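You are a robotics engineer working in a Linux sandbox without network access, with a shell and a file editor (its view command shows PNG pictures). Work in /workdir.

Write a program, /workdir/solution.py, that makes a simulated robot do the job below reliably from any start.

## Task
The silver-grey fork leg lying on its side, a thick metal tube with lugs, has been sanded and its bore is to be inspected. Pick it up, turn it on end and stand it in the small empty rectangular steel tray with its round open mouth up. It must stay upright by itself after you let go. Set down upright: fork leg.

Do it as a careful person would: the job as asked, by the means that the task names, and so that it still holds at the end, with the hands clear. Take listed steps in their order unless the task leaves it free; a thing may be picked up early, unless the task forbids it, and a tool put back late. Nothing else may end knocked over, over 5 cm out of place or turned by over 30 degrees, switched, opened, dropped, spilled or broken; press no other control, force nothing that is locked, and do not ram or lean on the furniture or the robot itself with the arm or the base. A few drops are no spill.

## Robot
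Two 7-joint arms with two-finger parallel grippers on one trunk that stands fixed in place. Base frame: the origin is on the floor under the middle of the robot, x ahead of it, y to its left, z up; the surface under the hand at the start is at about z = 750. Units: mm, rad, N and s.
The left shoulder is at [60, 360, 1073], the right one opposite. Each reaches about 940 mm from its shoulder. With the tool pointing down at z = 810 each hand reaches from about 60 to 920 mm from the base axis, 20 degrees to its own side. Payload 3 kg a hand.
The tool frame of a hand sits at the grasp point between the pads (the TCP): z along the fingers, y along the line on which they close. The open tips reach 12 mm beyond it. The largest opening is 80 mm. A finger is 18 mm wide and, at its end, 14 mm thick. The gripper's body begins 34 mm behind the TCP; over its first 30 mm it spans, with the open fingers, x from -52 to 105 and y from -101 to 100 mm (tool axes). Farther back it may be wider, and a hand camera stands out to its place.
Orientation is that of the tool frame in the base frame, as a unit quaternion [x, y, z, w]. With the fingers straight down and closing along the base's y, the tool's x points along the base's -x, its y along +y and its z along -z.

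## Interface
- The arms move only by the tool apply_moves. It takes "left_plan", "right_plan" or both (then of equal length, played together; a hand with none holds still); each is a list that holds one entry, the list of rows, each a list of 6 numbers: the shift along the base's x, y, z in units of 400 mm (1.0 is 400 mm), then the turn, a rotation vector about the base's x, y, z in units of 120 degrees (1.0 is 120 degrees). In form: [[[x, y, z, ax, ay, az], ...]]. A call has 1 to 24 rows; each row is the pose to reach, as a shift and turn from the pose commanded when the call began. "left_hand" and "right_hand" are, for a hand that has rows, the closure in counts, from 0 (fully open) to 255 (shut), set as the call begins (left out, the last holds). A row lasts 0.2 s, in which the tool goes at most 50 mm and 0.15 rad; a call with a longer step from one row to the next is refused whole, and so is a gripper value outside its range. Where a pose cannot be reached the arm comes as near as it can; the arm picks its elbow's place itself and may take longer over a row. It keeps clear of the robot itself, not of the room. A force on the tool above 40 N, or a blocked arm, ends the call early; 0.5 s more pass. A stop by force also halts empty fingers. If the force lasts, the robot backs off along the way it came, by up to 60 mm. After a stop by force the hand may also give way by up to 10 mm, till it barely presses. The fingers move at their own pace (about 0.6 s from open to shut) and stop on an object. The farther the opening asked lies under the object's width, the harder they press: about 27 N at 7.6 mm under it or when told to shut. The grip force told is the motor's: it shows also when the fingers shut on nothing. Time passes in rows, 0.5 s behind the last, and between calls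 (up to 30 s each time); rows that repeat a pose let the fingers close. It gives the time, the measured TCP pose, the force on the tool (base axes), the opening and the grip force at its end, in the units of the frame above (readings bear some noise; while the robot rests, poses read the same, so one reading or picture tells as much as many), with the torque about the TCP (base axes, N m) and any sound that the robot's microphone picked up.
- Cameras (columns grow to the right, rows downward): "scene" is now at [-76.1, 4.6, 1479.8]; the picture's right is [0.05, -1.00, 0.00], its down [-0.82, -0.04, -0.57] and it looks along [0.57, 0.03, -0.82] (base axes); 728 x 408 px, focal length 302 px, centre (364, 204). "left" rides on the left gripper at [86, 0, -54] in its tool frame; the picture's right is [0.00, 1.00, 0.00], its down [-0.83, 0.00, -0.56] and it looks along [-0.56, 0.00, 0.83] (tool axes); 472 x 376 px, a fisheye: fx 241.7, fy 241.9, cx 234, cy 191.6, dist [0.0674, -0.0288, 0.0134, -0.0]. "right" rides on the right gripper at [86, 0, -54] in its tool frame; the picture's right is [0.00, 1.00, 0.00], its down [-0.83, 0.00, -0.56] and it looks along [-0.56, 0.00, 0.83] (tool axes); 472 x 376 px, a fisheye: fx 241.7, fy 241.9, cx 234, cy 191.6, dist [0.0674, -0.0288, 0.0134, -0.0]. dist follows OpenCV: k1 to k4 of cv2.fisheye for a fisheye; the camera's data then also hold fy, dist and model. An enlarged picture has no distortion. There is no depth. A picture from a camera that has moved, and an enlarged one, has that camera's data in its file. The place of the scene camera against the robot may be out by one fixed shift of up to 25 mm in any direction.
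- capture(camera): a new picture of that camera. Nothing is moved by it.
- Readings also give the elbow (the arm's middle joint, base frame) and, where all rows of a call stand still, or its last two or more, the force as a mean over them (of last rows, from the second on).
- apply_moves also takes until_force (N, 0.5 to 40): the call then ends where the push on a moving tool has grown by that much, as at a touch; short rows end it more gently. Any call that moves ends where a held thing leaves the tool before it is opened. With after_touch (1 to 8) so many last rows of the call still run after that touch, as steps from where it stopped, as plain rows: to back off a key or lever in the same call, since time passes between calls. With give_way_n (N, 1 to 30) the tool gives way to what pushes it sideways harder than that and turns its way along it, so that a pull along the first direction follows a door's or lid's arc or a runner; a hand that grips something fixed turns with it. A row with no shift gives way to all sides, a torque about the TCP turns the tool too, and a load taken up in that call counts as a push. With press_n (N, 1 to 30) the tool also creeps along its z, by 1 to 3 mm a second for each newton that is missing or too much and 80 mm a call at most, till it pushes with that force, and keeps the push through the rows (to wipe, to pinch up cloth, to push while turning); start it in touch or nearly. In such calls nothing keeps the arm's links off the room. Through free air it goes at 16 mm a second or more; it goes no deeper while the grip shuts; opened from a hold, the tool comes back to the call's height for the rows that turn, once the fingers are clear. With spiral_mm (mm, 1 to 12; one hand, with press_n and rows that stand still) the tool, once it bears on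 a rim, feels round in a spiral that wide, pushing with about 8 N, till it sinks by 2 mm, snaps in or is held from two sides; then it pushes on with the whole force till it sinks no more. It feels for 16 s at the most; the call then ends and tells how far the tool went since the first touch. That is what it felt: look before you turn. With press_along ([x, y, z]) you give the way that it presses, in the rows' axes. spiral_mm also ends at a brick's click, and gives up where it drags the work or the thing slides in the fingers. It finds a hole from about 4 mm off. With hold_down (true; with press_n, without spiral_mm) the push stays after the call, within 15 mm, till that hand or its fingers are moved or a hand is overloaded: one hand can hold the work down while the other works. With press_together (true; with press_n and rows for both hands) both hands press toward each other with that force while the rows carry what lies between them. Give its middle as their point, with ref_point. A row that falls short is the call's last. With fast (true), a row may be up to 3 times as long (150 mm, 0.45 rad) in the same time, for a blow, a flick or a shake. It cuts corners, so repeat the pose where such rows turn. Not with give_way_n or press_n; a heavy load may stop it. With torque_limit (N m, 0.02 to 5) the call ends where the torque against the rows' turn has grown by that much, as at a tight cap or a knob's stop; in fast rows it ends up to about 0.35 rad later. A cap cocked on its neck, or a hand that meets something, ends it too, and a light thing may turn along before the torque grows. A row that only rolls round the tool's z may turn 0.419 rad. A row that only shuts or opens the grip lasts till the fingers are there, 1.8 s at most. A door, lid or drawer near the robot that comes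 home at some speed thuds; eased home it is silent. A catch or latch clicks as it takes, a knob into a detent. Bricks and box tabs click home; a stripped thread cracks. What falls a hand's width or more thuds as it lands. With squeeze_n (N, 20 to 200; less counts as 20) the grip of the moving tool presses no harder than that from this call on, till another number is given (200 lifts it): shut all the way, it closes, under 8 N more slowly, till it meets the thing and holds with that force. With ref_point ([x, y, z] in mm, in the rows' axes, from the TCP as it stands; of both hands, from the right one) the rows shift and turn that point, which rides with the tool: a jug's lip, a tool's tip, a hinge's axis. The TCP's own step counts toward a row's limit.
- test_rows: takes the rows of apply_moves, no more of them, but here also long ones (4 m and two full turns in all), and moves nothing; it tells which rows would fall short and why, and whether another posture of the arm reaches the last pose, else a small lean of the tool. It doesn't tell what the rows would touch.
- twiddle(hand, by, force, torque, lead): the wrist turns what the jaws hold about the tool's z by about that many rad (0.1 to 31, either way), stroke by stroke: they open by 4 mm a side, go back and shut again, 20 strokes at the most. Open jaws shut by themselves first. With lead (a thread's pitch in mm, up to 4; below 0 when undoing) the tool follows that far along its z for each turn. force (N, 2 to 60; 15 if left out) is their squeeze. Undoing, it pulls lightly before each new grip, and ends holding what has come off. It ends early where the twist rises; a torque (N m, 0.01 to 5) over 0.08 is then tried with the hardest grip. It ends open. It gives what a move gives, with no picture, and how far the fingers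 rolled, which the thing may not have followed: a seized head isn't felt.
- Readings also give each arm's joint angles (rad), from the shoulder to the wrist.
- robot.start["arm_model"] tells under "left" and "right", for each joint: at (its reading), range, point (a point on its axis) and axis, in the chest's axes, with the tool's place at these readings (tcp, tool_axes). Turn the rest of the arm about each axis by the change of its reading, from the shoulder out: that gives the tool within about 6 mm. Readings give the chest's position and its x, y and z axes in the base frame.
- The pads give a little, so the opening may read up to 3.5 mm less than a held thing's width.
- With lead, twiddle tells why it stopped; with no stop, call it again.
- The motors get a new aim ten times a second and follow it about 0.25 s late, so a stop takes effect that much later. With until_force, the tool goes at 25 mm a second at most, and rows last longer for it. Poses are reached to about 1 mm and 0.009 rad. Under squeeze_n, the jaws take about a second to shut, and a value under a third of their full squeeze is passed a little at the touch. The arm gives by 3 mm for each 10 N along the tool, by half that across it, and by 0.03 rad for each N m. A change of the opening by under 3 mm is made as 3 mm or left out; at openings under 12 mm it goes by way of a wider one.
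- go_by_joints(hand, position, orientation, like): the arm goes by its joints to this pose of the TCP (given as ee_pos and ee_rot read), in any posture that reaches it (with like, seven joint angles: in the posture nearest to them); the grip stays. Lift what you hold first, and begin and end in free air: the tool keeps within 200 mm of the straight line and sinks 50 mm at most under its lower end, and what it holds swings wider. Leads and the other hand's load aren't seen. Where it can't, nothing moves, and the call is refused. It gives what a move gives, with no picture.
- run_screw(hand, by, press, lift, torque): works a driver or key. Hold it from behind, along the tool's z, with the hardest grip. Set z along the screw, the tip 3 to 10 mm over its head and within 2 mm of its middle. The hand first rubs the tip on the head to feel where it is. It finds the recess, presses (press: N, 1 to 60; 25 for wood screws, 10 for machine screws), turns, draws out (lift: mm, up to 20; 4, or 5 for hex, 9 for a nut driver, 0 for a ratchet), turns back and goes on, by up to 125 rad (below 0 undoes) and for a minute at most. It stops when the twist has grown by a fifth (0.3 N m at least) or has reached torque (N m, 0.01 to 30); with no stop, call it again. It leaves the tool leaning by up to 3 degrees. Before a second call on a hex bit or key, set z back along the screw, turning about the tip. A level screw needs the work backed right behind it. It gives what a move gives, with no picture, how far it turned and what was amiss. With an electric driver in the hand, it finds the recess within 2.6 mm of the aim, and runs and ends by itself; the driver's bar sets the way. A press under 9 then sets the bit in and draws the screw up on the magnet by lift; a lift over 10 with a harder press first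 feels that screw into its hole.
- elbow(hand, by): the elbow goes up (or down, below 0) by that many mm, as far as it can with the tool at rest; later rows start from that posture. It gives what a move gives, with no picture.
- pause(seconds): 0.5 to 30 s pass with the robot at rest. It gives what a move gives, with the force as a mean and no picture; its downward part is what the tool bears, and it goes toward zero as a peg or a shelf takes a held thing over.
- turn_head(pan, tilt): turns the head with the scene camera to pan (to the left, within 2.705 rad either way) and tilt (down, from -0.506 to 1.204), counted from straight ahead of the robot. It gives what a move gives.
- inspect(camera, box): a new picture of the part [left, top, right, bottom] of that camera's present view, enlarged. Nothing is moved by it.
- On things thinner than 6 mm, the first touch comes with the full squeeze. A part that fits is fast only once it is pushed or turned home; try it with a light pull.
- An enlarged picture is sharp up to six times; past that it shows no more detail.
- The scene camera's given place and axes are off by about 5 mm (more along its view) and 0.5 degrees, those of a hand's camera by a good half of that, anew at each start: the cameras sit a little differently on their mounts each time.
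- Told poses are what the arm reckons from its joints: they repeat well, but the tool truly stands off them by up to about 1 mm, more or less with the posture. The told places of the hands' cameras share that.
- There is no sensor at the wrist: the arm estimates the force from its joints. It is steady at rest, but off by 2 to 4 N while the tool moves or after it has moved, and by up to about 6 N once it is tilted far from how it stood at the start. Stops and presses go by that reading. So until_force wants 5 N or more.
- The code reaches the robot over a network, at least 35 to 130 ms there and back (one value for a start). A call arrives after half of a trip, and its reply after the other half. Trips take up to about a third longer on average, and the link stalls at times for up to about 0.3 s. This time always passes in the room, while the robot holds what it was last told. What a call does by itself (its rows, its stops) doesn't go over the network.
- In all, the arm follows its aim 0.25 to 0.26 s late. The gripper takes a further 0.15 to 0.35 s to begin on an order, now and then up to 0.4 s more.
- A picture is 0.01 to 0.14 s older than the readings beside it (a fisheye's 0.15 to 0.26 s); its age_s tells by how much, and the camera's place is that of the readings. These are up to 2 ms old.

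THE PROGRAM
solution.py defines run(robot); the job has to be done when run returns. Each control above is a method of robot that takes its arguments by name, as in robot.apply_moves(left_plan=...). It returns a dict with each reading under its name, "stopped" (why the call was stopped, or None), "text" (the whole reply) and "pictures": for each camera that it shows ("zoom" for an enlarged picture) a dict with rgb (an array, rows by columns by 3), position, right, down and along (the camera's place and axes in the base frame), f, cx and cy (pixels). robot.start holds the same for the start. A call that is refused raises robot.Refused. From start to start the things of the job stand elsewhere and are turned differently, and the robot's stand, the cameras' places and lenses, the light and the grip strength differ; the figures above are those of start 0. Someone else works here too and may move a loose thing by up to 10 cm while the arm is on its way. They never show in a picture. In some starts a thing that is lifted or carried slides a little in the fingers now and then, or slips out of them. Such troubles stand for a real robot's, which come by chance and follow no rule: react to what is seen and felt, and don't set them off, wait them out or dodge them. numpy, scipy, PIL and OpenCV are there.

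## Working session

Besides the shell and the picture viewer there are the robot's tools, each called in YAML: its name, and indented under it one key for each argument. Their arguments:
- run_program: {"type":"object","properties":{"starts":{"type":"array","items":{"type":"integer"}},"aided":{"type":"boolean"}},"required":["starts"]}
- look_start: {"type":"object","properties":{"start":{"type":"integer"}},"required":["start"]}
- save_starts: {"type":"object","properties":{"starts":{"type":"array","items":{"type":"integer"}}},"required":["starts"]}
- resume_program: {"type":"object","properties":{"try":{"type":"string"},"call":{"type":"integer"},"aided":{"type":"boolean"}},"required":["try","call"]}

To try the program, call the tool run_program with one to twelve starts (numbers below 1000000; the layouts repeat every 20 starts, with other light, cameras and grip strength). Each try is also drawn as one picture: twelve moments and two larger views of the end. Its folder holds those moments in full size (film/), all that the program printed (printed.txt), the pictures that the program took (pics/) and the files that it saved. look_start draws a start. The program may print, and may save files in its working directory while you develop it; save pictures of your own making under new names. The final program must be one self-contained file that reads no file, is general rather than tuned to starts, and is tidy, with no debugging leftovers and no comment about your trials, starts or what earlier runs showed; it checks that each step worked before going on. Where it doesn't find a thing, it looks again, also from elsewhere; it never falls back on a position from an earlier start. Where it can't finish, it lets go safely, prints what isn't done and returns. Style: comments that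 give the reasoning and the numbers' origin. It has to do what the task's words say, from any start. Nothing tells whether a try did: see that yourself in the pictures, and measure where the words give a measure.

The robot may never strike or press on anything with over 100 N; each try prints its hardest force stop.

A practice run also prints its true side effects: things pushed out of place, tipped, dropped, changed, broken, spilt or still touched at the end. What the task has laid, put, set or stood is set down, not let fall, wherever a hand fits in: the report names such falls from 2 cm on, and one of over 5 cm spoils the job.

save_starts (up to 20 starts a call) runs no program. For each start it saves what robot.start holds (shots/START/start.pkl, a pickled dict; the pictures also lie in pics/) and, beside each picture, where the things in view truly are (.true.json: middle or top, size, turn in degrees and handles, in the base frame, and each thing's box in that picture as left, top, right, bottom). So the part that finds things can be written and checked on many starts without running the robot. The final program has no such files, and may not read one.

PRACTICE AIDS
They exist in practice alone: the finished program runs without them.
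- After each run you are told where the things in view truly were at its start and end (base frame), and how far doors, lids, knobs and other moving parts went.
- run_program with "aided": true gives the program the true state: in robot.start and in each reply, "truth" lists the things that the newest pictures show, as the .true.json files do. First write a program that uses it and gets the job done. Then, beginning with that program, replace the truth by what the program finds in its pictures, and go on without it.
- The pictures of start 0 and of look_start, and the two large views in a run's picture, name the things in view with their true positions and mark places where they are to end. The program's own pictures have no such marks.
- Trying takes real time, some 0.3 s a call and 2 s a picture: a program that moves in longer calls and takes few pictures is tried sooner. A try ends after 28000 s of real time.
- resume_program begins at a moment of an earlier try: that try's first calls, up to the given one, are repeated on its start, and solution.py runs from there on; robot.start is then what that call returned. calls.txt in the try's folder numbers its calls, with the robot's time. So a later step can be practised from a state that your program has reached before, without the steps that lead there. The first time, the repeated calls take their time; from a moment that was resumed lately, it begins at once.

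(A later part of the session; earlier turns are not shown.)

```bash
cd /workdir; ls runs/007_start0; cut -c1-230 runs/007_start0/log.txt
```

```text
calls.txt
film
film.png
log.txt
pics
printed.txt
rec.pkl
solution.py
1 left 14  t 4.1 [331.2, 679.6, 1230.3] Fz 0.0 gap 79.9 0.1 q [-0.2, -0.5, -0.5, 2.1, -0.2, 1.5, -0.7] ez 1384.9  LEG [775.0, 146.0, 772.0] -103.0 tilt 89 TRAY [490.0, -219.0, 766.0]
2 right 13  t 8.0 [329.9, -680.0, 1229.4] Fz -0.4 gap 79.9 0.2 q [-0.2, -0.5, -0.5, 2.1, -0.3, 1.5, -0.6] ez 1380.9  LEG [775.0, 146.0, 772.0] -103.0 tilt 89
4 inspect scene LEG [775.0, 146.0, 772.0] -103.0 tilt 89
6 inspect scene LEG [775.0, 146.0, 772.0] -103.0 tilt 89
   best [0.95] [ 486.6 -227.7  750. ] hd 75.0 lean 90.2 others [0.67]
8 inspect scene LEG [775.0, 146.0, 772.0] -103.0 tilt 89
   best [0.82] [767.4 117.8 772.2] hd -102.6 lean 88.8 others [0.65 0.61]
9 test_rows every row is in reach
10 test_rows every row is in reach
11 left 16 {'left_hand': 45} t 24.1 [683.1, 116.8, 967.1] Fz -1.3 gap 66.0 0.0 q [0.2, 0.5, 0.2, 1.7, -0.1, 1.0, 0.4] ez 1316.9  LEG [775.0, 146.0, 772.0] -103.0 tilt 89 TRAY [490.0, -219.0, 766.0]
12 capture left LEG [775.0, 146.0, 772.0] -103.0 tilt 89 TRAY [490.0, -219.0, 766.0]
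   best [0.72] [769.5 129.5 770.9] hd -102.7 lean 89.0 others [0.59 0.47]
13 left 14  t 29.8 [770.5, 130.4, 831.1] Fz -0.4 gap 66.0 0.1 q [0.4, 0.9, -0.1, 1.3, 0.1, 0.9, 1.6] ez 1199.8  LEG [775.0, 146.0, 772.0] -103.0 tilt 89
14 capture left LEG [775.0, 146.0, 772.0] -103.0 tilt 89
   match check_unmoved [0.66] [769.9 127.9 771.3] mid [773.6 144.  771. ] hd -102.8 lean 89.2 {}
   match pick [0.72 0.66] [770.6 129.2 770.9] mid [774.3 145.3 770.6] hd -102.8 lean 89.1 {'left': [-0.6, 0.9, 1.0, 0.0, -0.1, -0.1]}
15 left 3  t 31.2 [771.2, 130.1, 811.5] Fz 0.0 gap 66.0 0.0 q [0.4, 1.0, -0.1, 1.3, 0.1, 0.9, 1.6] ez 1187.9  LEG [775.0, 146.0, 772.0] -103.0 tilt 89
16 left 4 {'until_force': 10} t 33.4 [770.5, 129.6, 771.2] Fz 0.9 gap 66.0 0.0 q [0.4, 1.0, -0.1, 1.2, 0.1, 0.9, 1.6] ez 1164.1  LEG [775.0, 146.0, 772.0] -103.0 tilt 89
17 capture left LEG [775.0, 146.0, 772.0] -103.0 tilt 89
   match check_unmoved [0.63] [771.1 129.7 770.4] mid [774.7 145.7 770.1] hd -102.8 lean 89.0 {'left': [-0.6, 0.9, 1.0, 0.0, -0.1, -0.1]}
18 left 5 {'left_hand': 255} t 35.5 [770.4, 130.1, 771.4] Fz 2.0 gap 38.9 27.3 q [0.4, 1.0, -0.1, 1.2, 0.1, 0.9, 1.6] ez 1164.1  LEG [774.0, 146.0, 772.0] -104.0 tilt 89
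19 left 10  t 38.2 [770.5, 129.1, 871.1] Fz -7.7 gap 38.9 27.0 q [0.4, 0.9, -0.1, 1.3, 0.1, 1.0, 1.6] ez 1218.9  LEG [774.0, 145.0, 872.0] -97.0 tilt 88
20 left 24  t 43.5 [487.6, -226.9, 997.7] Fz -6.5 gap 38.9 26.2 q [0.1, 0.7, 0.7, 1.8, 1.7, 0.9, 0.6] ez 1271.0  LEG [488.0, -227.0, 981.0] -103.0 tilt 2 TRAY [490.0, -219.0, 766.0]
21 capture left LEG [488.0, -227.0, 981.0] -103.0 tilt 2 TRAY [490.0, -219.0, 766.0]
   best [0.59] [ 488.3 -226.7  997.6] hd 49.4 lean 0.9 others [0.42 0.41]
23 inspect scene LEG [487.0, -227.0, 981.0] -103.0 tilt 2 TRAY [490.0, -219.0, 766.0]
   match measure_held [0.63 0.56] [ 488.1 -227.4  998.2] mid [ 487.9 -228.   981.7] hd 68.5 lean 2.3 {'scene': [3.3, 5.4, 10.9, 0.1, 0.2, -0.3], 'left': [-0.6, 1.2, 0.6, -0.2, -0.0, -0.1]}
   best [0.8] [ 490.7 -220.5  749.3] hd 74.9 lean 90.2 others [0.51]
24 left 7  t 48.6 [490.2, -220.2, 946.7] Fz -6.5 gap 38.9 27.1 q [0.2, 0.8, 0.7, 1.8, 1.6, 0.9, 0.6] ez 1249.1  LEG [491.0, -220.0, 930.0] -103.0 tilt 0 TRAY [490.0, -219.0, 766.0]
25 capture left LEG [491.0, -220.0, 930.0] -103.0 tilt 0 TRAY [490.0, -219.0, 766.0]
   best [0.6] [ 491.  -220.   947.1] hd -95.3 lean 1.7 others [0.41 0.41]
27 inspect scene LEG [491.0, -220.0, 930.0] -103.0 tilt 1 TRAY [490.0, -219.0, 766.0]
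   match measure_held [0.62 0.59] [ 490.8 -220.5  947.6] mid [ 490.8 -220.4  931.1] hd -85.0 lean 0.5 {'scene': [3.2, 5.2, 10.3, 0.1, 0.2, -0.5], 'left': [-0.7, 1.1, 0.7, -0.1, -0.0, -0.1]}
   best [0.8] [ 490.7 -220.   749. ] hd 75.1 lean 89.9 others [0.57]
28 left 12 {'until_force': 6} t 53.7 [490.5, -220.2, 932.8] Fz -5.9 gap 38.9 26.8 q [0.2, 0.8, 0.7, 1.8, 1.6, 0.9, 0.5] ez 1240.0 stopped in row 9 (left hand): the force on the tool changed by as much as w LEG [491.0, -220.0, 916.
29 capture left LEG [491.0, -220.0, 916.0] -103.0 tilt 0 TRAY [490.0, -219.0, 766.0]
   best [0.61] [ 491.4 -220.1  932.8] hd -94.6 lean 1.7 others [0.42 0.41]
31 inspect scene LEG [491.0, -220.0, 916.0] -103.0 tilt 0 TRAY [490.0, -219.0, 766.0]
   match measure_held [0.6  0.59] [ 491.2 -220.6  933.2] mid [ 491.2 -220.5  916.7] hd -84.6 lean 0.5 {'scene': [2.6, 5.8, 11.2, 0.2, 0.2, -0.6], 'left': [-0.7, 1.1, 0.7, -0.0, -0.0, -0.1]}
   best [0.82] [ 489.8 -219.4  748.9] hd 74.8 lean 90.0 others [0.59]
32 left 5 {'left_hand': 0} t 58.5 [490.5, -220.2, 932.8] Fz -1.8 gap 79.9 0.0 q [0.2, 0.8, 0.7, 1.8, 1.6, 0.9, 0.5] ez 1240.0  LEG [491.0, -219.0, 916.0] -103.0 tilt 0 TRAY [490.0, -219.0, 766.0]
33 left 5  t 60.1 [499.0, -180.9, 934.5] Fz -1.3 gap 79.9 0.0 q [0.1, 0.8, 0.7, 1.9, 1.6, 1.0, 0.5] ez 1254.9  LEG [491.0, -219.0, 916.0] -103.0 tilt 0 TRAY [490.0, -219.0, 766.0]
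34 left 4  t 61.4 [515.9, -102.9, 938.4] Fz -1.3 gap 79.9 0.0 q [-0.1, 0.7, 0.6, 2.0, 1.5, 1.1, 0.6] ez 1278.1  LEG [491.0, -219.0, 916.0] -103.0 tilt 0 TRAY [490.0, -219.0, 766.0]
35 pause  LEG [491.0, -219.0, 916.0] -103.0 tilt 0 TRAY [490.0, -219.0, 766.0]
37 inspect scene LEG [491.0, -219.0, 916.0] -103.0 tilt 0 TRAY [490.0, -219.0, 766.0]
   match check_standing [0.62] [ 491.1 -219.1  933.2] mid [ 491.2 -219.1  916.7] hd 172.5 lean 0.2 {'scene': [2.6, 5.8, 11.2, 0.2, 0.2, -0.6]}
PRINT The fork leg stands upright in the tray.
cpu 14.575506561000001
```

```bash
cd /workdir && ls && ls work runs && cat work/build.sh && cat work/p1_vision.py
```

```text
pics
runs
shots
solution.py
start0
work
runs:
002_start0
003_start0
004_start0
005_start0
006_start0
006_start1
006_start2
006_start3
006_start4
006_start5
007_start0

work:
a.png
b.png
ba.py
build.sh
dbg.py
devtail.py
m0.png
m1.png
m2.png
m3.png
m4.png
main.py
mont.py
p1_vision.py
p2_body.py
p3_job.py
shape.py
t1.py
t2.py
t3.py
util.py
vis0.py
cd /workdir; cat work/p1_vision.py work/p2_body.py work/p3_job.py > work/main.py
if [ "$1" = final ]; then cp work/main.py solution.py; else cat work/main.py work/devtail.py > solution.py; fi
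python3 -c "import ast;ast.parse(open('solution.py').read())"
"""Stand the fork leg upright, open mouth up, in the small empty steel tray.

The leg and the tray are grey on a grey bench, so both are found by their outlines:
the edges of a small 3-D model are matched to the edges in the pictures.  One hand
takes the leg from above, turns it on end and carries it over the tray.  The leg may
swing or slide between the pads, and it stands only within about 5 degrees of plumb
(half its 28 mm foot over the 150 mm height of its balance point), so its lean is
measured and taken out before the fingers open.

Units are mm, N and degrees.  Poses are 4 x 4 matrices in the base frame.
"""
import itertools

import cv2
import numpy as np
from scipy import fft
from scipy.spatial import ConvexHull
from scipy.spatial.transform import Rotation

X, Y, Z = np.eye(3)
BENCH = 750.0            # height of the work surface, as given with the job
SIDE = {"left": 1, "right": -1}


class Setback(Exception):
    """A step did not work; the message says what was seen or felt."""


# ---------------------------------------------------------------- geometry

def shift(vector):
    pose = np.eye(4)
    pose[:3, 3] = vector
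    return pose


def turn(axis, degrees=1.0):
    pose = np.eye(4)
    pose[:3, :3] = Rotation.from_rotvec(np.multiply(axis, degrees), degrees=True).as_matrix()
    return pose


def placed(pose, point):
    """The same orientation at another point."""
    return shift(point - pose[:3, 3]) @ pose


def carry_points(pose, points):
    return np.asarray(points, float) @ pose[:3, :3].T + pose[:3, 3]


def unit(vector):
    return vector / np.linalg.norm(vector, axis=-1, keepdims=True)


def heading(vector):
    return np.degrees(np.arctan2(vector[1], vector[0]))


def wrap(degrees):
    return (degrees + 180) % 360 - 180


def angle_between(a, b):
    return np.degrees(np.arccos(np.clip(unit(a) @ unit(b), -1, 1)))


def rotation_to(start, goal):
    """Rotation vector (base axes, degrees) from one pose's orientation to another's."""
    return Rotation.from_matrix(goal[:3, :3] @ start[:3, :3].T).as_rotvec(degrees=True)


def distance(a, b):
    return np.linalg.norm(a[:3, 3] - b[:3, 3])


# ---------------------------------------------------------------- the two things

class Shape:
    """A union of convex parts, each given by its corners, with points along its edges."""

    def __init__(self, parts, spacing):
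        self.corners = np.vstack(parts)
        self.radius = np.linalg.norm(self.corners, axis=1).max()
        self.faces, samples = [], []
        for corners in parts:
            hull = ConvexHull(corners)
            self.faces.append(np.unique(hull.equations.round(5), axis=0))
            for i, k in itertools.product(range(len(hull.simplices)), range(3)):
                j = hull.neighbors[i, k]
                normals = hull.equations[[i, j], :3]
                if j < i or normals[0] @ normals[1] > 0.9999:
                    continue
                a, b = corners[np.delete(hull.simplices[i], k)]
                length = np.linalg.norm(b - a)
                count = max(1, round(length / spacing))
                samples += [[*(a + (b - a) * (n + 0.5) / count), *(b - a) / count, *normals.ravel()]
                            for n in range(count)]
        self.points, self.spans, self.normal_a, self.normal_b = np.hsplit(np.array(samples), 4)
        self.sharp = (self.normal_a * self.normal_b).sum(1) < 0.8    # a fold of over 37 degrees

    def edges(self, pose, eye):
        """Points and spans (base frame) of the outline and sharp folds seen from `eye`."""
        eye = carry_points(np.linalg.inv(pose), eye)
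        front_a = ((eye - self.points) * self.normal_a).sum(1) > 0
        front_b = ((eye - self.points) * self.normal_b).sum(1) > 0
        index = np.flatnonzero((front_a ^ front_b) | (front_a & front_b & self.sharp))
        for faces in self.faces:
            # A point is hidden where its line of sight has a stretch inside a part.
            points = self.points[index] + 0.05 * (self.normal_a[index] + self.normal_b[index])
            rate = (eye - points) @ faces[:, :3].T + 1e-9
            crossing = -(points @ faces[:, :3].T + faces[:, 3]) / rate
            enters = np.where(rate < 0, crossing, 0).max(1)
            leaves = np.where(rate > 0, crossing, 1).min(1)
            index = index[enters >= leaves]
        return carry_points(pose, self.points[index]), self.spans[index] @ pose[:3, :3].T


# The fingers (18 mm wide) take the leg this far from its foot: 8 mm clear of the lug that
# ends at 161 mm, and above the balance point, so that the leg hangs once it is on end.
GRIP_AT = 178.0
LEG_LENGTH = 323.0
LEG_WIDTH = 39.0
FOOT = np.array([-GRIP_AT, 0, 0])
REST_PITCH = 1.06        # lying down, the wide mouth props its end up by this angle
REST_HEIGHT = 22.4       # and the axis at the grip is this far above the bench


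def leg_shape():
    """The leg as triangulated from close-ups: x runs from foot to mouth, the origin at the grip."""
    def bar(x0, x1, half_y, half_z, bevel):
        return [(x, sy * y, sz * z) for x in (x0, x1) for sy in (-1, 1) for sz in (-1, 1)
                for y, z in ((half_y, half_z - bevel), (half_y - bevel, half_z))]

    def tube(*rings):
        return [(x, r * np.cos(a), r * np.sin(a)) for x, r in rings for a in np.arange(32) * np.pi / 16]

    def boss(x, y, r, z0, z1):
        return [(x + r * np.cos(a), y + r * np.sin(a), z) for z in (z0, z1) for a in np.arange(14) * np.pi / 7]

    parts = [bar(0, 34, 18.1, 14.2, 1),                                # axle block, the foot
             bar(33, 180.5, 19.5, 19.5, 4),                            # square shank
             tube((179, 19.3), (268, 19.3)),                           # round tube
             tube((261.5, 18.6), (287.4, 24.4), (LEG_LENGTH, 24.4)),   # flared mouth
             tube((318, 16.5), (LEG_LENGTH + 0.2, 16.5)),              # rim of the bore
             boss(15.3, 0, 6, -14.4, 14.4)]                            # rims of the axle hole
    for x, y in ((87.6, -35.2), (152.6, -35.2), (227.8, 35.3)):        # lugs and their holes
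        parts += [boss(x, y, 8.5, -13.7, 1.8), boss(x, y, 3.7, -13.9, 2.0)]
    return Shape([np.array(part) + FOOT for part in parts], spacing=3.0)


TRAY_FLOOR = BENCH + 4.0
TRAY_FLAT = np.array([100.0, 62.0])     # half length and half width of its flat floor


def tray_shape():
    """The outer and inner edge of the tray's rim, 32 mm above the origin on the bench."""
    def plate(half_x, half_y, r, z):
        angles = np.radians([quarter + step for quarter in (0, 90, 180, 270) for step in (0.1, 22, 45, 68, 89.9)])
        return np.array([(np.sign(c) * (half_x - r) + r * c, np.sign(s) * (half_y - r) + r * s, height)
                         for c, s in zip(np.cos(angles), np.sin(angles)) for height in (z - 0.3, z)])

    return Shape([plate(141, 103, 32, 32.0), plate(129.5, 91.5, 20, 32.2)], spacing=5.0)


LEG = leg_shape()
TRAY = tray_shape()


def lying_leg(point, yaw, roll=0):
    return shift([point[0], point[1], BENCH + REST_HEIGHT]) @ turn(Z, yaw) @ turn(Y, -REST_PITCH) @ turn(X, roll)


def lean_of(leg):
    return angle_between(leg[:3, 0], Z)


# ---------------------------------------------------------------- pictures

def edge_field(image):
    """Edge direction as a complex number of doubled angle; its size is 0 in grain, 1 on a clear edge.

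    Doubling makes light-to-dark and dark-to-light alike, and clutter averages out to 0.
    Also returns the structure tensor (xx, yy, xy) in units of the picture's own grain.
    """
    gx, gy = cv2.Sobel(image, -1, 1, 0), cv2.Sobel(image, -1, 0, 1)
    xx, yy, xy = (gx * gx).sum(2), (gy * gy).sum(2), (gx * gy).sum(2)
    power = xx + yy
    grain = 6 * np.median(power[power > 0]) + 100 if power.any() else 1.0
    return (xx - yy + 2j * xy) / (power + grain), np.dstack([xx, yy, xy]) / grain


def sample(image, pixels):
    pixels = pixels.astype(np.float32)
    return cv2.remap(image, pixels[..., 0], pixels[..., 1], cv2.INTER_LINEAR, borderMode=cv2.BORDER_REPLICATE)


class View:
    """One picture, with the rods (end, end, radius) of the robot that may stand in it."""

    def __init__(self, camera, picture, rods, error):
        self.camera, self.picture, self.rods, self.error = camera, picture, rods, error
        self.eye = np.array(picture["position"], float)
        self.axes = np.array([picture["right"], picture["down"], picture["along"]], float)
        self.rgb = np.asarray(picture["rgb"], np.float32)
        self.tensor = edge_field(cv2.GaussianBlur(self.rgb, (0, 0), 1.0))[1].astype(np.float32)

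    def true_eye(self, error):
        # A hand camera's offset turns with it; most of the head camera's is fixed in the room.
        return self.eye + (error[:3] if self.camera == "scene" else error[:3] @ self.axes)

    def project(self, points, error):
        """Pixels of points for a camera that is out by `error` (shift, rotation vector)."""
        q = (points - self.true_eye(error)) @ (turn(error[3:])[:3, :3] @ self.axes).T
        off_axis = np.hypot(q[..., 0], q[..., 1]) + 1e-9
        angle = np.arctan2(off_axis, q[..., 2])
        picture = self.picture
        if picture.get("model") == "fisheye":
            angle = np.minimum(angle, 1.5)
            radius = angle * (1 + sum(k * angle ** (2 * n + 2) for n, k in enumerate(picture["dist"])))
        else:
            radius = np.tan(np.minimum(angle, 1.5))
        focal = np.array([picture["f"], picture.get("fy", picture["f"])])
        return q[..., :2] * (radius / off_axis)[..., None] * focal + [picture["cx"] - 0.5, picture["cy"] - 0.5]

    def scale(self, points):
        """Pixels per millimetre at these points."""
        return self.picture["f"] / np.linalg.norm(points - self.eye, axis=-1)

    def shows(self, points, error):
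        """Which points are inside the picture and not behind a part of the robot."""
        pixels = self.project(points, error)
        size = np.array(self.rgb.shape[1::-1])
        seen = ((pixels > 3) & (pixels < size - 4)).all(-1)
        if self.picture.get("model") == "fisheye":      # the lens leaves the corners black
            seen &= np.linalg.norm(pixels - size / 2, axis=-1) < 0.55 * size[0]
        eye = self.true_eye(error)
        rays = points - eye
        for a, b, radius in self.rods:
            for share in np.linspace(0, 1, 2 + int(1.5 * np.linalg.norm(b - a) / radius)):
                ball = a + share * (b - a) - eye
                nearest = np.clip(rays @ ball / (rays * rays).sum(-1), 0, 1)
                seen &= np.linalg.norm(rays * nearest[..., None] - ball, axis=-1) > radius
        return seen

    def outline(self, shape, pose, error):
        """The model's edges in view: points, pixels, normals in the picture, seen lengths (mm)."""
        points, spans = shape.edges(pose, self.true_eye(error))
        seen = self.shows(points, error)
        points, spans = points[seen], spans[seen]
        pixels = self.project(points, error)
        along = self.project(points + spans, error) - pixels + 1e-9
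        lengths = np.linalg.norm(along, axis=1) / self.scale(points)
        return points, pixels, unit(along) @ [[0, 1], [-1, 0]], lengths

    def profiles(self, pixels, normals, offsets):
        """Edge power across and along the model's edges, at offsets (pixels) along their normals."""
        xx, yy, xy = np.moveaxis(sample(self.tensor, pixels[:, None] + offsets[..., None] * normals[:, None]), 2, 0)
        nx, ny = normals[:, :1], normals[:, 1:]
        across = xx * nx * nx + yy * ny * ny + 2 * xy * nx * ny
        return across, xx + yy - across

    def score(self, shape, pose, error):
        """How much of the model's edges the picture bears out: about 0 by chance, 1 at best."""
        points, pixels, normals, lengths = self.outline(shape, pose, error)
        if lengths.sum() < 100:
            return 0.0
        play = np.maximum(0.7, 0.4 * self.scale(points))        # the models are good to 0.4 mm
        across, along = self.profiles(pixels, normals, play[:, None] * [-1, 0, 1])
        return np.average(((across - along) / (across + along + 1)).max(1), weights=lengths)


def sweep(view, shape, poses, plane, half):
    """Slide each pose over the xy plane of `plane`, up to `half` mm; yield the best matches first.

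    The picture is rectified onto the plane, where sliding is a correlation.
    """
    cell = 3.0
    n = fft.next_fast_len(int(2 * (half + shape.radius + 20) / cell))
    steps = (np.arange(2 * n) - n - 0.5) * cell / 2
    grid = carry_points(plane, np.dstack([*np.meshgrid(steps, steps), np.zeros((2 * n, 2 * n))]))
    smooth = cv2.GaussianBlur(view.rgb, (0, 0), max(0.7, 0.4 * cell * view.scale(plane[:3, 3])))
    field = edge_field(sample(smooth, view.project(grid, view.error)))[0]
    field = cv2.GaussianBlur(np.dstack([field.real, field.imag]), (0, 0), 1.3)[1::2, 1::2] @ [1, 1j]
    spectrum = fft.fft2((field * view.shows(grid[1::2, 1::2], view.error)).astype(np.complex64))

    eye = view.true_eye(view.error)
    to_plane = np.linalg.inv(plane)
    local_eye = carry_points(to_plane, eye)

    def cast(points):
        rays = carry_points(to_plane, points) - local_eye
        return (local_eye[:2] - rays[:, :2] * local_eye[2] / rays[:, 2:]) @ [1, 1j]

    best, which = np.full((n, n), -1.0), np.zeros((n, n), int)
    for k, pose in enumerate(poses):
        points, spans = shape.edges(pose, eye)
        spots = cast(points)
        along = cast(points + spans) - spots + 1e-9
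        template = np.zeros((n, n), np.complex64)
        np.add.at(template, (np.round(spots.imag / cell).astype(int) % n, np.round(spots.real / cell).astype(int) % n),
                  -along ** 2 / abs(along))
        match = fft.ifft2(spectrum * fft.fft2(template).conj()).real / abs(along).sum()
        which[match > best] = k
        best = np.maximum(best, match)

    u, v = np.meshgrid(steps[1::2], steps[1::2])
    best[np.maximum(abs(u), abs(v)) > half] = -1
    while best.max() > 0:
        peak = np.unravel_index(best.argmax(), best.shape)
        yield best[peak], shift(plane[:3, :2] @ [u[peak], v[peak]]) @ poses[which[peak]]
        best[np.hypot(u - u[peak], v - v[peak]) < 20] = -1


class Match:
    """A pose fitted to the edges in some views, together with the errors of their cameras.

    `slack` tells how far the pose may plausibly go from `guess`, along and about the axes of
    `frame` (its own if not given); `doubt` tells the same of each camera's error.
    """

    def __init__(self, shape, guess, slack, views, doubt, frame=None):
        self.frame = guess if frame is None else frame
        self.in_frame = np.linalg.inv(self.frame) @ guess
        errors = {view.camera: view.error for view in views}
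        self.cameras = list(errors)
        prior = np.concatenate([np.zeros(6), *errors.values()])
        spread = np.concatenate([slack, *(doubt[camera] for camera in errors)])
        state = prior.copy()
        for reach in (4.0, 3.0, 2.0, 1.5, 1.0, 0.7, 0.5):       # mm within which edges attract
            normal, right = np.diag(spread ** -2.0), (prior - state) * spread ** -2.0
            for view in views:
                rows, gaps = self.pulls(shape, view, state, reach)
                normal += rows.T @ rows
                right += rows.T @ gaps
            state += np.linalg.solve(normal, right)
        self.pose, self.errors = self.unpack(state)
        self.scores = [view.score(shape, self.pose, self.errors[view.camera]) for view in views]
        self.score = np.mean(self.scores)

    def unpack(self, state):
        errors = dict(zip(self.cameras, state[6:].reshape(-1, 6)))
        return self.frame @ shift(state[:3]) @ turn(state[3:6]) @ self.in_frame, errors

    def pulls(self, shape, view, state, reach):
        """Weighted linear equations that draw the model's edges onto the picture's nearest ones."""
        pose, errors = self.unpack(state)
        points, pixels, normals, lengths = view.outline(shape, pose, errors[view.camera])
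        if not len(points):
            return np.zeros((0, len(state))), np.zeros(0)
        width = np.maximum(1.2, reach * view.scale(points))
        ladder = np.linspace(-2.5, 2.5, 41)
        across, along = view.profiles(pixels, normals, width[:, None] * ladder)
        crest = (across > np.roll(across, 1, 1)) & (across >= np.roll(across, -1, 1)) & (abs(ladder) < 2.5)
        appeal = crest * np.maximum(across - along, 0) / (across + along + 1) * np.exp(-ladder ** 2 / 2)
        gaps = width * ladder[appeal.argmax(1)]
        # Errors along one edge go together, so only every 25 mm of it counts as a new measurement.
        weights = np.sqrt(appeal.max(1) * lengths / 25) / (0.5 * width)

        own_points = carry_points(np.linalg.inv(pose), points)
        rows = np.zeros((len(points), len(state)))
        first = 6 + 6 * self.cameras.index(view.camera)
        for k in (*range(6), *range(first, first + 6)):
            pose, errors = self.unpack(state + 0.01 * np.eye(len(state))[k])
            moved = view.project(carry_points(pose, own_points), errors[view.camera])
            rows[:, k] = ((moved - pixels) * normals).sum(1) / 0.01
        return rows * weights[:, None], gaps * weights


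def best_of(matches):
    return max(matches, key=lambda match: match.score, default=None)
```

```bash
cd /workdir && cat work/p2_body.py && cat work/p3_job.py && cat work/devtail.py
```

```text
# ---------------------------------------------------------------- the robot

DOWN = np.diag([-1.0, 1.0, -1.0, 1.0])      # fingers down, hand camera on the robot's side
FREE, LADEN, GENTLE = (45, 7.0), (25, 4.5), (10, 2.0)       # mm and degrees a row
FEELING = (2.5, 0.5)

# How far a camera may be out (shift, rotation), from the figures given with the robot.
HAND_CAMERA_DOUBT = np.array([2.0, 2.0, 2.5, 0.25, 0.25, 0.25])
HEAD_CAMERA_DOUBT = np.array([15.0, 15.0, 15.0, 0.3, 0.3, 0.3])
TRUSTED = dict.fromkeys(("scene", "left", "right"), np.full(6, 1e-3))


class Body:
    """Moves the arms and takes pictures; keeps the latest readings."""

    def __init__(self, robot):
        self.robot = robot
        self.reading = robot.start
        self.commanded = {hand: self.tool(hand) for hand in SIDE}
        chest = np.array(robot.start["chest position"])
        self.shoulder = {hand: chest + robot.start["arm_model"][hand]["point"][0] for hand in SIDE}
        self.head = robot.start["pictures"]["scene"]
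        self.error = {camera: np.zeros(6) for camera in TRUSTED}
        self.doubt = {"scene": HEAD_CAMERA_DOUBT, "left": HAND_CAMERA_DOUBT, "right": HAND_CAMERA_DOUBT}

    def tool(self, hand):
        rotation = Rotation.from_quat(self.reading[hand + "_ee_rot"])
        return shift(self.reading[hand + "_ee_pos"]) @ turn(rotation.as_rotvec(degrees=True))

    def gap(self, hand):
        return self.reading[hand + "_finger_gap"]

    def plan(self, hand, poses):
        start = self.commanded[hand]
        rows = [[*(pose[:3, 3] - start[:3, 3]) / 400, *rotation_to(start, pose) / 120] for pose in poses]
        return {hand + "_plan": [np.round(rows, 6).tolist()]}

    def reaches(self, hand, poses):
        reply = self.robot.test_rows(**self.plan(hand, poses))
        return "would fall short" not in reply["text"]

    def play(self, hand, poses, **options):
        """One call of the arm; returns why it ended early or short, or None."""
        self.reading = self.robot.apply_moves(**self.plan(hand, poses), **options)
        tool, trouble = self.tool(hand), self.reading["stopped"]
        if not trouble and (distance(tool, poses[-1]) > 8 or np.linalg.norm(rotation_to(tool, poses[-1])) > 3):
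            trouble = "the arm fell short of its aim"
        self.commanded[hand] = tool if trouble else poses[-1]
        return trouble

    def move(self, hand, waypoints, pace, **options):
        """Straight lines through the waypoints; returns why that ended early, or None."""
        poses, start = [], self.commanded[hand]
        for goal in waypoints:
            way, rotation = goal[:3, 3] - start[:3, 3], rotation_to(start, goal)
            count = int(max(np.linalg.norm(way) / pace[0], np.linalg.norm(rotation) / pace[1])) + 1
            poses += [placed(turn(rotation, share) @ start, start[:3, 3] + share * way)
                      for share in np.arange(1, count + 1) / count]
            start = goal
        for part in np.array_split(np.array(poses), (len(poses) + 23) // 24):
            trouble = self.play(hand, part, **options)
            if trouble:
                return trouble
        return None

    def go(self, hand, waypoints, pace, **options):
        trouble = self.move(hand, waypoints, pace, **options)
        if trouble:
            raise Setback(f"the {hand} hand did not get there: {trouble}")

    def open_to(self, hand, gap):
        """Five still rows (1 s) cover the fingers' delay and their way."""
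        self.play(hand, [self.commanded[hand]] * 5, **{hand + "_hand": round(255 * (1 - gap / 80))})

    def wait(self, seconds):
        self.reading = self.robot.pause(seconds=seconds)

    def rods(self, camera):
        """Both arms as thick lines, to tell what they hide from a camera."""
        rods = []
        for hand in SIDE:
            tool, finger = self.tool(hand), self.gap(hand) / 2 + 9
            elbow, wrist = np.array(self.reading[hand + "_elbow"]), carry_points(tool, -207 * Z)
            own = [((0, 0, -240), (0, 0, -120), 52), ((0, -72, -62), (0, 72, -62), 30),
                   ((0, finger, -30), (0, finger, 3), 11), ((0, -finger, -30), (0, -finger, 3), 11)]
            if camera != hand:
                own.append(((86, 0, -56), (40, 0, -110), 20))
                rods += [(self.shoulder[hand], elbow, 85), (elbow, wrist, 75)]
            rods += [(carry_points(tool, a), carry_points(tool, b), radius) for a, b, radius in own]
        return rods

    def hand_view(self, hand):
        picture = self.robot.capture(camera=hand)["pictures"][hand]
        return View(hand, picture, self.rods(hand), self.error[hand])

    def head_view(self, point, radius):
        """Aim the head at a point and enlarge the picture to `radius` mm above and below it."""
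        sight = point - self.head["position"]
        tilt = np.arctan2(-sight[2], np.hypot(sight[0], sight[1]))
        self.reading = self.robot.turn_head(pan=float(np.radians(heading(sight))), tilt=float(min(tilt, 1.2)))
        height, width = self.head["rgb"].shape[:2]
        share = min(1.0, self.head["f"] * radius / np.linalg.norm(sight) / (height / 2))
        box = [round(size / 2 * (1 + side * share)) for side in (-1, 1) for size in (width, height)]
        picture = self.robot.inspect(camera="scene", box=box)["pictures"]["zoom"]
        return View("scene", picture, self.rods("scene"), self.error["scene"])


# ---------------------------------------------------------------- finding things

LEG_SEEN, TRAY_SEEN = 0.58, 0.7     # true matches score 0.65 to 0.95, other things up to 0.5
ON_BENCH = np.array([20, 20, 1.5, 1.5, 0.5, 10])        # slack of a leg that lies flat
IN_FINGERS = np.array([15, 0.7, 3, 3, 8, 0.5])          # it slides along and swings about the pads
TRAY_SLACK = np.array([20, 20, 1, 0.3, 0.3, 10])
SURVEY = [(x, y) for x in (700, 400) for y in (0, -300, 300)]


def lying_candidates(view, point, half, count):
    poses = [lying_leg(point, yaw) for yaw in range(0, 360, 3)]
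    plane = shift([point[0], point[1], BENCH + REST_HEIGHT])
    return list(itertools.islice(sweep(view, LEG, poses, plane, half), count))


def fit_lying(view, candidates, doubt):
    """The best fit, trying each candidate also end for end and on its other face."""
    matches = []
    for _, pose in candidates:
        for swap, roll in itertools.product((0, 180), (0, 180)):
            point = carry_points(pose, (LEG_LENGTH - 2 * GRIP_AT) * X) if swap else pose[:3, 3]
            guess = lying_leg(point, heading(pose[:3, 0]) + swap, roll)
            matches.append(Match(LEG, guess, ON_BENCH, [view], doubt))
    return best_of(matches)


def tray_candidates(view, point, half, count):
    poses = [shift([point[0], point[1], BENCH]) @ turn(Z, yaw) for yaw in range(0, 180, 3)]
    return list(itertools.islice(sweep(view, TRAY, poses, shift([point[0], point[1], BENCH + 32]), half), count))


def strongest(candidates, count):
    return sorted(candidates, key=lambda candidate: -candidate[0])[:count]


# ---------------------------------------------------------------- the job

CLEARANCE = 70.0         # of the carried leg over the bench; the tray's rim is 33 mm high
DROOP = 11.0             # the leg can swing this far in the fingers, foot down
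PLUMB = 1.2              # lean at which the fingers may open, a quarter of the tipping angle


def park_pose(hand):
    """Out to the side and high: clear of the head camera's view and of the other arm."""
    return placed(DOWN, np.array([330.0, 680.0 * SIDE[hand], 1230.0]))


def overlook_pose(point):
    """The hand camera looks at the point from 300 mm, with 10 cm to spare on all sides."""
    return placed(DOWN, point + [-85, 0, 195])


def grasp_pose(leg):
    """Fingers across the leg, the hand camera toward the mouth, so that it ends up on top."""
    along = leg[:3, 0]
    across = unit(np.cross(along, Z))
    pose = shift(leg[:3, 3])
    pose[:3, :3] = np.column_stack([along, across, np.cross(along, across)])
    return pose


def upright_pose(held, foot, azimuth):
    """The tool's pose, pointing along `azimuth`, that holds the leg plumb with its foot at a point."""
    tool = turn(Z, azimuth) @ turn(Y, -90) @ turn(X, 180)
    axis = (tool @ held)[:3, 0]
    tool = turn(unit(np.cross(axis, Z) + 1e-12), angle_between(axis, Z)) @ tool
    return shift(foot - carry_points(tool @ held, FOOT)) @ tool


def carry_path(start, goal, held, swing):
    """From the lifted leg to the upright one, turning by `swing` about the vertical on the way.

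    A long swing is mostly made first, while the last wrist joint alone can make it.
    """
    tipping = rotation_to(start, turn(Z, -swing) @ goal)
    delay = max(0.0, 1 - 70 / max(abs(swing), 1))
    path = []
    for share in np.linspace(0, 1, 9):
        tipped = np.clip((share - delay) / (1 - delay), 0, 1)
        pose = turn(Z, swing * share) @ turn(tipping, tipped) @ start
        pose = placed(pose, start[:3, 3] + share * (goal[:3, 3] - start[:3, 3]))
        lowest = min(carry_points(pose @ turn(Y, droop) @ held, LEG.corners)[:, 2].min() for droop in (0, DROOP))
        path.append(shift((BENCH + CLEARANCE - lowest) * Z) @ pose)
    return path


def backed_off(tool, way):
    return tool @ shift(-way * Z)


class Job:
    def __init__(self, robot):
        self.body = Body(robot)
        self.hand = "left"      # the hand at work
        self.held = None        # the leg's pose in the tool's frame while it is held
        self.azimuth = 0.0      # the way the fingers point when the leg is upright

    # -- looking

    def park(self):
        for hand in (self.hand, *(other for other in SIDE if other != self.hand)):
            tool, park = self.body.commanded[hand], park_pose(hand)
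            if distance(tool, park) > 5:
                raised = shift(max(0, BENCH + 280 - tool[2, 3]) * Z) @ tool
                self.body.go(hand, [raised, park], FREE)

    def survey(self):
        """The poses of leg and tray by the head camera, which may be out by some 30 mm."""
        body = self.body
        wide = body.head_view(np.array([650.0, 0.0, BENCH]), 400)
        legs = strongest([c for point in SURVEY for c in lying_candidates(wide, point, 170, 2)], 3)
        trays = strongest([c for point in SURVEY for c in tray_candidates(wide, point, 170, 1)], 3)
        leg = tray = None
        for _, pose in trays:
            tray = self.tray_in(body.head_view(pose[:3, 3], 220), pose[:3, 3], body.doubt)
            if tray is not None:
                break
        for _, pose in legs:
            view = body.head_view(pose[:3, 3], 200)
            match = fit_lying(view, lying_candidates(view, pose[:3, 3], 120, 2), body.doubt)
            if match and match.score > LEG_SEEN:
                leg = match.pose
                break
        if leg is None or tray is None:
            raise Setback(f"the {'fork leg' if leg is None else 'tray'} was not found")
        return leg, tray

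    def tray_in(self, view, point, doubt):
        match = best_of(Match(TRAY, pose, TRAY_SLACK, [view], doubt) for _, pose in tray_candidates(view, point, 160, 2))
        return match.pose if match and match.score > TRAY_SEEN else None

    # -- picking up

    def choose(self, leg, tray):
        """Pick the hand and the way it is to point at the tray, such that all poses are in reach."""
        body, grasp = self.body, grasp_pose(leg)
        held, floor = np.linalg.inv(grasp) @ leg, np.array([*tray[:2, 3], TRAY_FLOOR])
        sight = heading(floor - body.head["position"])
        for hand in sorted(SIDE, key=lambda hand: np.linalg.norm(leg[:3, 3] - body.shoulder[hand])):
            approach = [overlook_pose(leg[:3, 3]), backed_off(grasp, 130), grasp]
            if not body.reaches(hand, approach):
                continue
            # Fingers that point across the line of sight show the leg's swing best.
            for angle, long_way in itertools.product((80, 65, 50, 35), (False, True)):
                azimuth = sight - SIDE[hand] * angle
                swing = wrap(azimuth - heading(leg[:3, 0]))
                swing -= 360 * np.sign(swing) * long_way
                goal = upright_pose(held, floor, azimuth)
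                if body.reaches(hand, [*approach, *carry_path(grasp, goal, held, swing), goal, backed_off(goal, 120)]):
                    self.hand, self.azimuth = hand, azimuth
                    return swing
        raise Setback("no hand can bring the leg from there to the tray")

    def pick(self, leg):
        """Look from above and from close by, and shut the fingers on the leg; returns the tool's pose."""
        body, hand = self.body, self.hand
        body.go(hand, [overlook_pose(leg[:3, 3])], FREE, **{hand + "_hand": 45})
        far = body.hand_view(hand)
        match = fit_lying(far, lying_candidates(far, leg[:3, 3], 170, 3), TRUSTED)
        if not match or match.score < LEG_SEEN:
            raise Setback("the hand camera does not show the leg")
        leg = match.pose

        body.go(hand, [backed_off(grasp_pose(leg), 130), backed_off(grasp_pose(leg), 60)], FREE)
        near = body.hand_view(hand)
        self.check_unmoved(leg, near)
        # Two views with the hand turned between them also tell how its camera is mounted.
        match = Match(LEG, leg, ON_BENCH, [far, near], body.doubt)
        leg, body.error[hand] = match.pose, match.errors[hand]

        grasp = grasp_pose(leg)
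        body.go(hand, [backed_off(grasp, 40)], GENTLE)
        body.go(hand, [grasp], GENTLE, until_force=10)
        self.check_unmoved(leg, body.hand_view(hand))
        body.open_to(hand, 0)
        if abs(body.gap(hand) - LEG_WIDTH) > 3.5:
            raise Setback(f"the fingers stopped {body.gap(hand):.0f} mm apart, not on the leg's sides")
        self.held = np.linalg.inv(body.tool(hand)) @ leg
        self.held[1, 3] = 0     # the pads centre it
        return grasp

    def check_unmoved(self, leg, view):
        match = Match(LEG, leg, ON_BENCH, [view], TRUSTED)
        if match.score < 0.5 or distance(match.pose, leg) > 10:
            raise Setback("the leg is no longer where it was seen")

    # -- setting down

    def measure_held(self):
        """See how the leg sits in the fingers; returns the head camera's view, corrected by it."""
        body, hand = self.body, self.hand
        tool, close = body.tool(hand), body.hand_view(hand)
        own = best_of(Match(LEG, tool @ shift(slide * X) @ turn(Y, swing) @ self.held, IN_FINGERS, [close], TRUSTED, tool)
                      for slide in (0, -10, -20, 10) for swing in (0, 5, 10, -5))
        views = [close] if own.score > 0.45 else []
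        leg = own.pose if views else tool @ self.held

        side = body.head_view(carry_points(leg, -70 * X), 260)
        facing = shift(leg[:3, 3])
        facing[:3, :3] = side.axes.T
        poses = [tool @ turn(Y, swing) @ np.linalg.inv(tool) @ leg for swing in np.arange(-15, 16, 1.5)]
        _, seen = next(sweep(side, LEG, poses, facing, 50), (0, leg))
        side.error = side.error + [*(leg[:3, 3] - seen[:3, 3]), 0, 0, 0]
        match = Match(LEG, placed(seen, leg[:3, 3]), IN_FINGERS, [side, *views], body.doubt, tool)
        if match.scores[0] < 0.5:
            raise Setback("the head camera does not show the leg in the hand")
        self.held = np.linalg.inv(tool) @ match.pose
        side.error = body.error["scene"] = match.errors["scene"]
        return side

    def stand(self, tray):
        """Bring the leg plumb over the tray's middle and lower it until the floor bears it."""
        body, hand = self.body, self.hand
        touched = False
        for _ in range(8):
            view = self.measure_held()
            tray = self.tray_in(view, tray[:3, 3], TRUSTED)
            if tray is None:
                raise Setback("the tray is no longer where it was seen")
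            leg = body.tool(hand) @ self.held
            foot, floor = carry_points(leg, FOOT), np.array([*tray[:2, 3], TRAY_FLOOR])
            inside = (abs(carry_points(np.linalg.inv(tray), foot)[:2]) < TRAY_FLAT - 30).all()
            if not inside:
                height = CLEARANCE
            elif foot[2] > TRAY_FLOOR + 30 or lean_of(leg) > PLUMB:
                height = 15
            elif touched:
                return tray
            else:
                touched = self.touch_down(foot[2] - TRAY_FLOOR)
                continue
            touched = False
            raised = shift(max(0, TRAY_FLOOR + height - foot[2]) * Z) @ body.commanded[hand]
            body.go(hand, [raised, upright_pose(self.held, floor + height * Z, self.azimuth)], GENTLE)
        raise Setback("the leg would not stay plumb over the tray")

    def touch_down(self, height):
        body, hand = self.body, self.hand
        start = body.commanded[hand]
        stop = body.move(hand, [shift(-(height + 12) * Z) @ start], FEELING, until_force=6)
        return bool(stop)

    def let_go(self):
        body, hand = self.body, self.hand
        body.open_to(hand, 80)
        leg, self.held = body.tool(hand) @ self.held, None
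        body.go(hand, [backed_off(body.commanded[hand], 40)], GENTLE)
        body.go(hand, [backed_off(body.commanded[hand], 80)], LADEN)
        return leg

    def check_standing(self, leg):
        body = self.body
        body.wait(2)
        view = body.head_view(carry_points(leg, -70 * X), 260)
        match = Match(LEG, leg, np.array([1, 5, 5, 5, 2, 2]), [view], TRUSTED)
        if match.score < 0.5 or lean_of(match.pose) > 3:
            raise Setback("the leg does not stand by itself")

    def attempt(self):
        body = self.body
        self.park()
        leg, tray = self.survey()
        swing = self.choose(leg, tray)
        grasp = self.pick(leg)
        goal = upright_pose(self.held, np.array([*tray[:2, 3], TRAY_FLOOR]), self.azimuth)
        swing += wrap(self.azimuth - heading(grasp[:3, 0]) - swing)
        path = carry_path(grasp, goal, self.held, swing)
        body.go(self.hand, path[:1], GENTLE)
        body.go(self.hand, path[1:], LADEN)
        self.stand(tray)
        self.check_standing(self.let_go())


def run(robot):
    job = Job(robot)
    for _ in range(3):
        try:
            job.attempt()
            print("The fork leg stands upright in the tray.")
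            return
        except Setback as setback:
            print("Setback:", setback)
            job.body.wait(2)
            job.body.open_to(job.hand, 80)
    print("Not done")


# ======== development recorder
import pickle, time, traceback, builtins
_LOG=[]; _REC=[]; _run=run
def _log(*a): _LOG.append(' '.join(str(x) for x in a))
def print(*a): builtins.print(*a); _log('PRINT',*a)
class _Rec:
    def __init__(s,robot): s.r=robot; s.start=robot.start; _REC.append(('start',{},robot.start))
    def __getattr__(s,name):
        if name=='Refused': return s.r.Refused
        def call(**kw):
            r=getattr(s.r,name)(**kw); _REC.append((name,kw,r))
            tr={t['name']:t for t in r.get('truth',[]) if 'centre' in t}
            l=tr.get('fork leg'); y=tr.get('small steel tray')
            T=(f"LEG {l['centre']} {l['yaw']} tilt {l['tilt']}" if l else '')+(f" TRAY {y['centre']}" if y else '')
            n=len(_REC)-1
            if name=='apply_moves':
                h='left' if 'left_plan' in kw else 'right'
                _log(n,h,len(kw[h+'_plan'][0]),{k:v for k,v in kw.items() if 'plan' not in k} or '','t',r['clock'],r[h+'_ee_pos'],'Fz',r[h+'_ft_force'][2],'gap',r[h+'_finger_gap'],r[h+'_grip_force'],'q',np.round(r[h+'_joint angles'],1).tolist(),'ez',r[h+'_elbow'][2],(r['stopped'] or '')[:75],T,*[x for x in r['text'].split('\n') if 'ound' in x or 'thud' in x])
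            elif name=='test_rows': _log(n,name,r['text'][:150])
            elif name!='turn_head': _log(n,name,kw.get('camera',''),T)
            return r
        return call
_best=best_of
def best_of(ms):
    ms=list(ms); m=_best(ms)
    if m: _log('   best',np.round(m.scores,2),m.pose[:3,3].round(1),'hd %.1f lean %.1f'%(heading(m.pose[:3,0]),lean_of(m.pose)),'others',np.round(sorted([x.score for x in ms if distance(x.pose,m.pose)>4 or np.linalg.norm(rotation_to(x.pose,m.pose))>3])[::-1][:2],2))
    return m
_M=Match.__init__
def _init(s,*a,**k):
    _M(s,*a,**k)
    import sys
    f=sys._getframe(1).f_code.co_name
    if f not in('<genexpr>','<listcomp>') and not f.startswith('fit_'): _log('   match',f,np.round(s.scores,2),s.pose[:3,3].round(1),'mid',carry_points(s.pose,[-16.5,0,0]).round(1),'hd %.1f lean %.1f'%(heading(s.pose[:3,0]),lean_of(s.pose)),{c:e.round(1).tolist() for c,e in s.errors.items() if abs(e).max()>.05})
Match.__init__=_init
def run(robot):
    t=time.process_time()
    try: _run(_Rec(robot))
    except Exception: _log(traceback.format_exc()); raise
    finally:
        _log('cpu',time.process_time()-t)
        open('log.txt','w').write('\n'.join(_LOG)+'\n'); pickle.dump(_REC,open('rec.pkl','wb'))
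```

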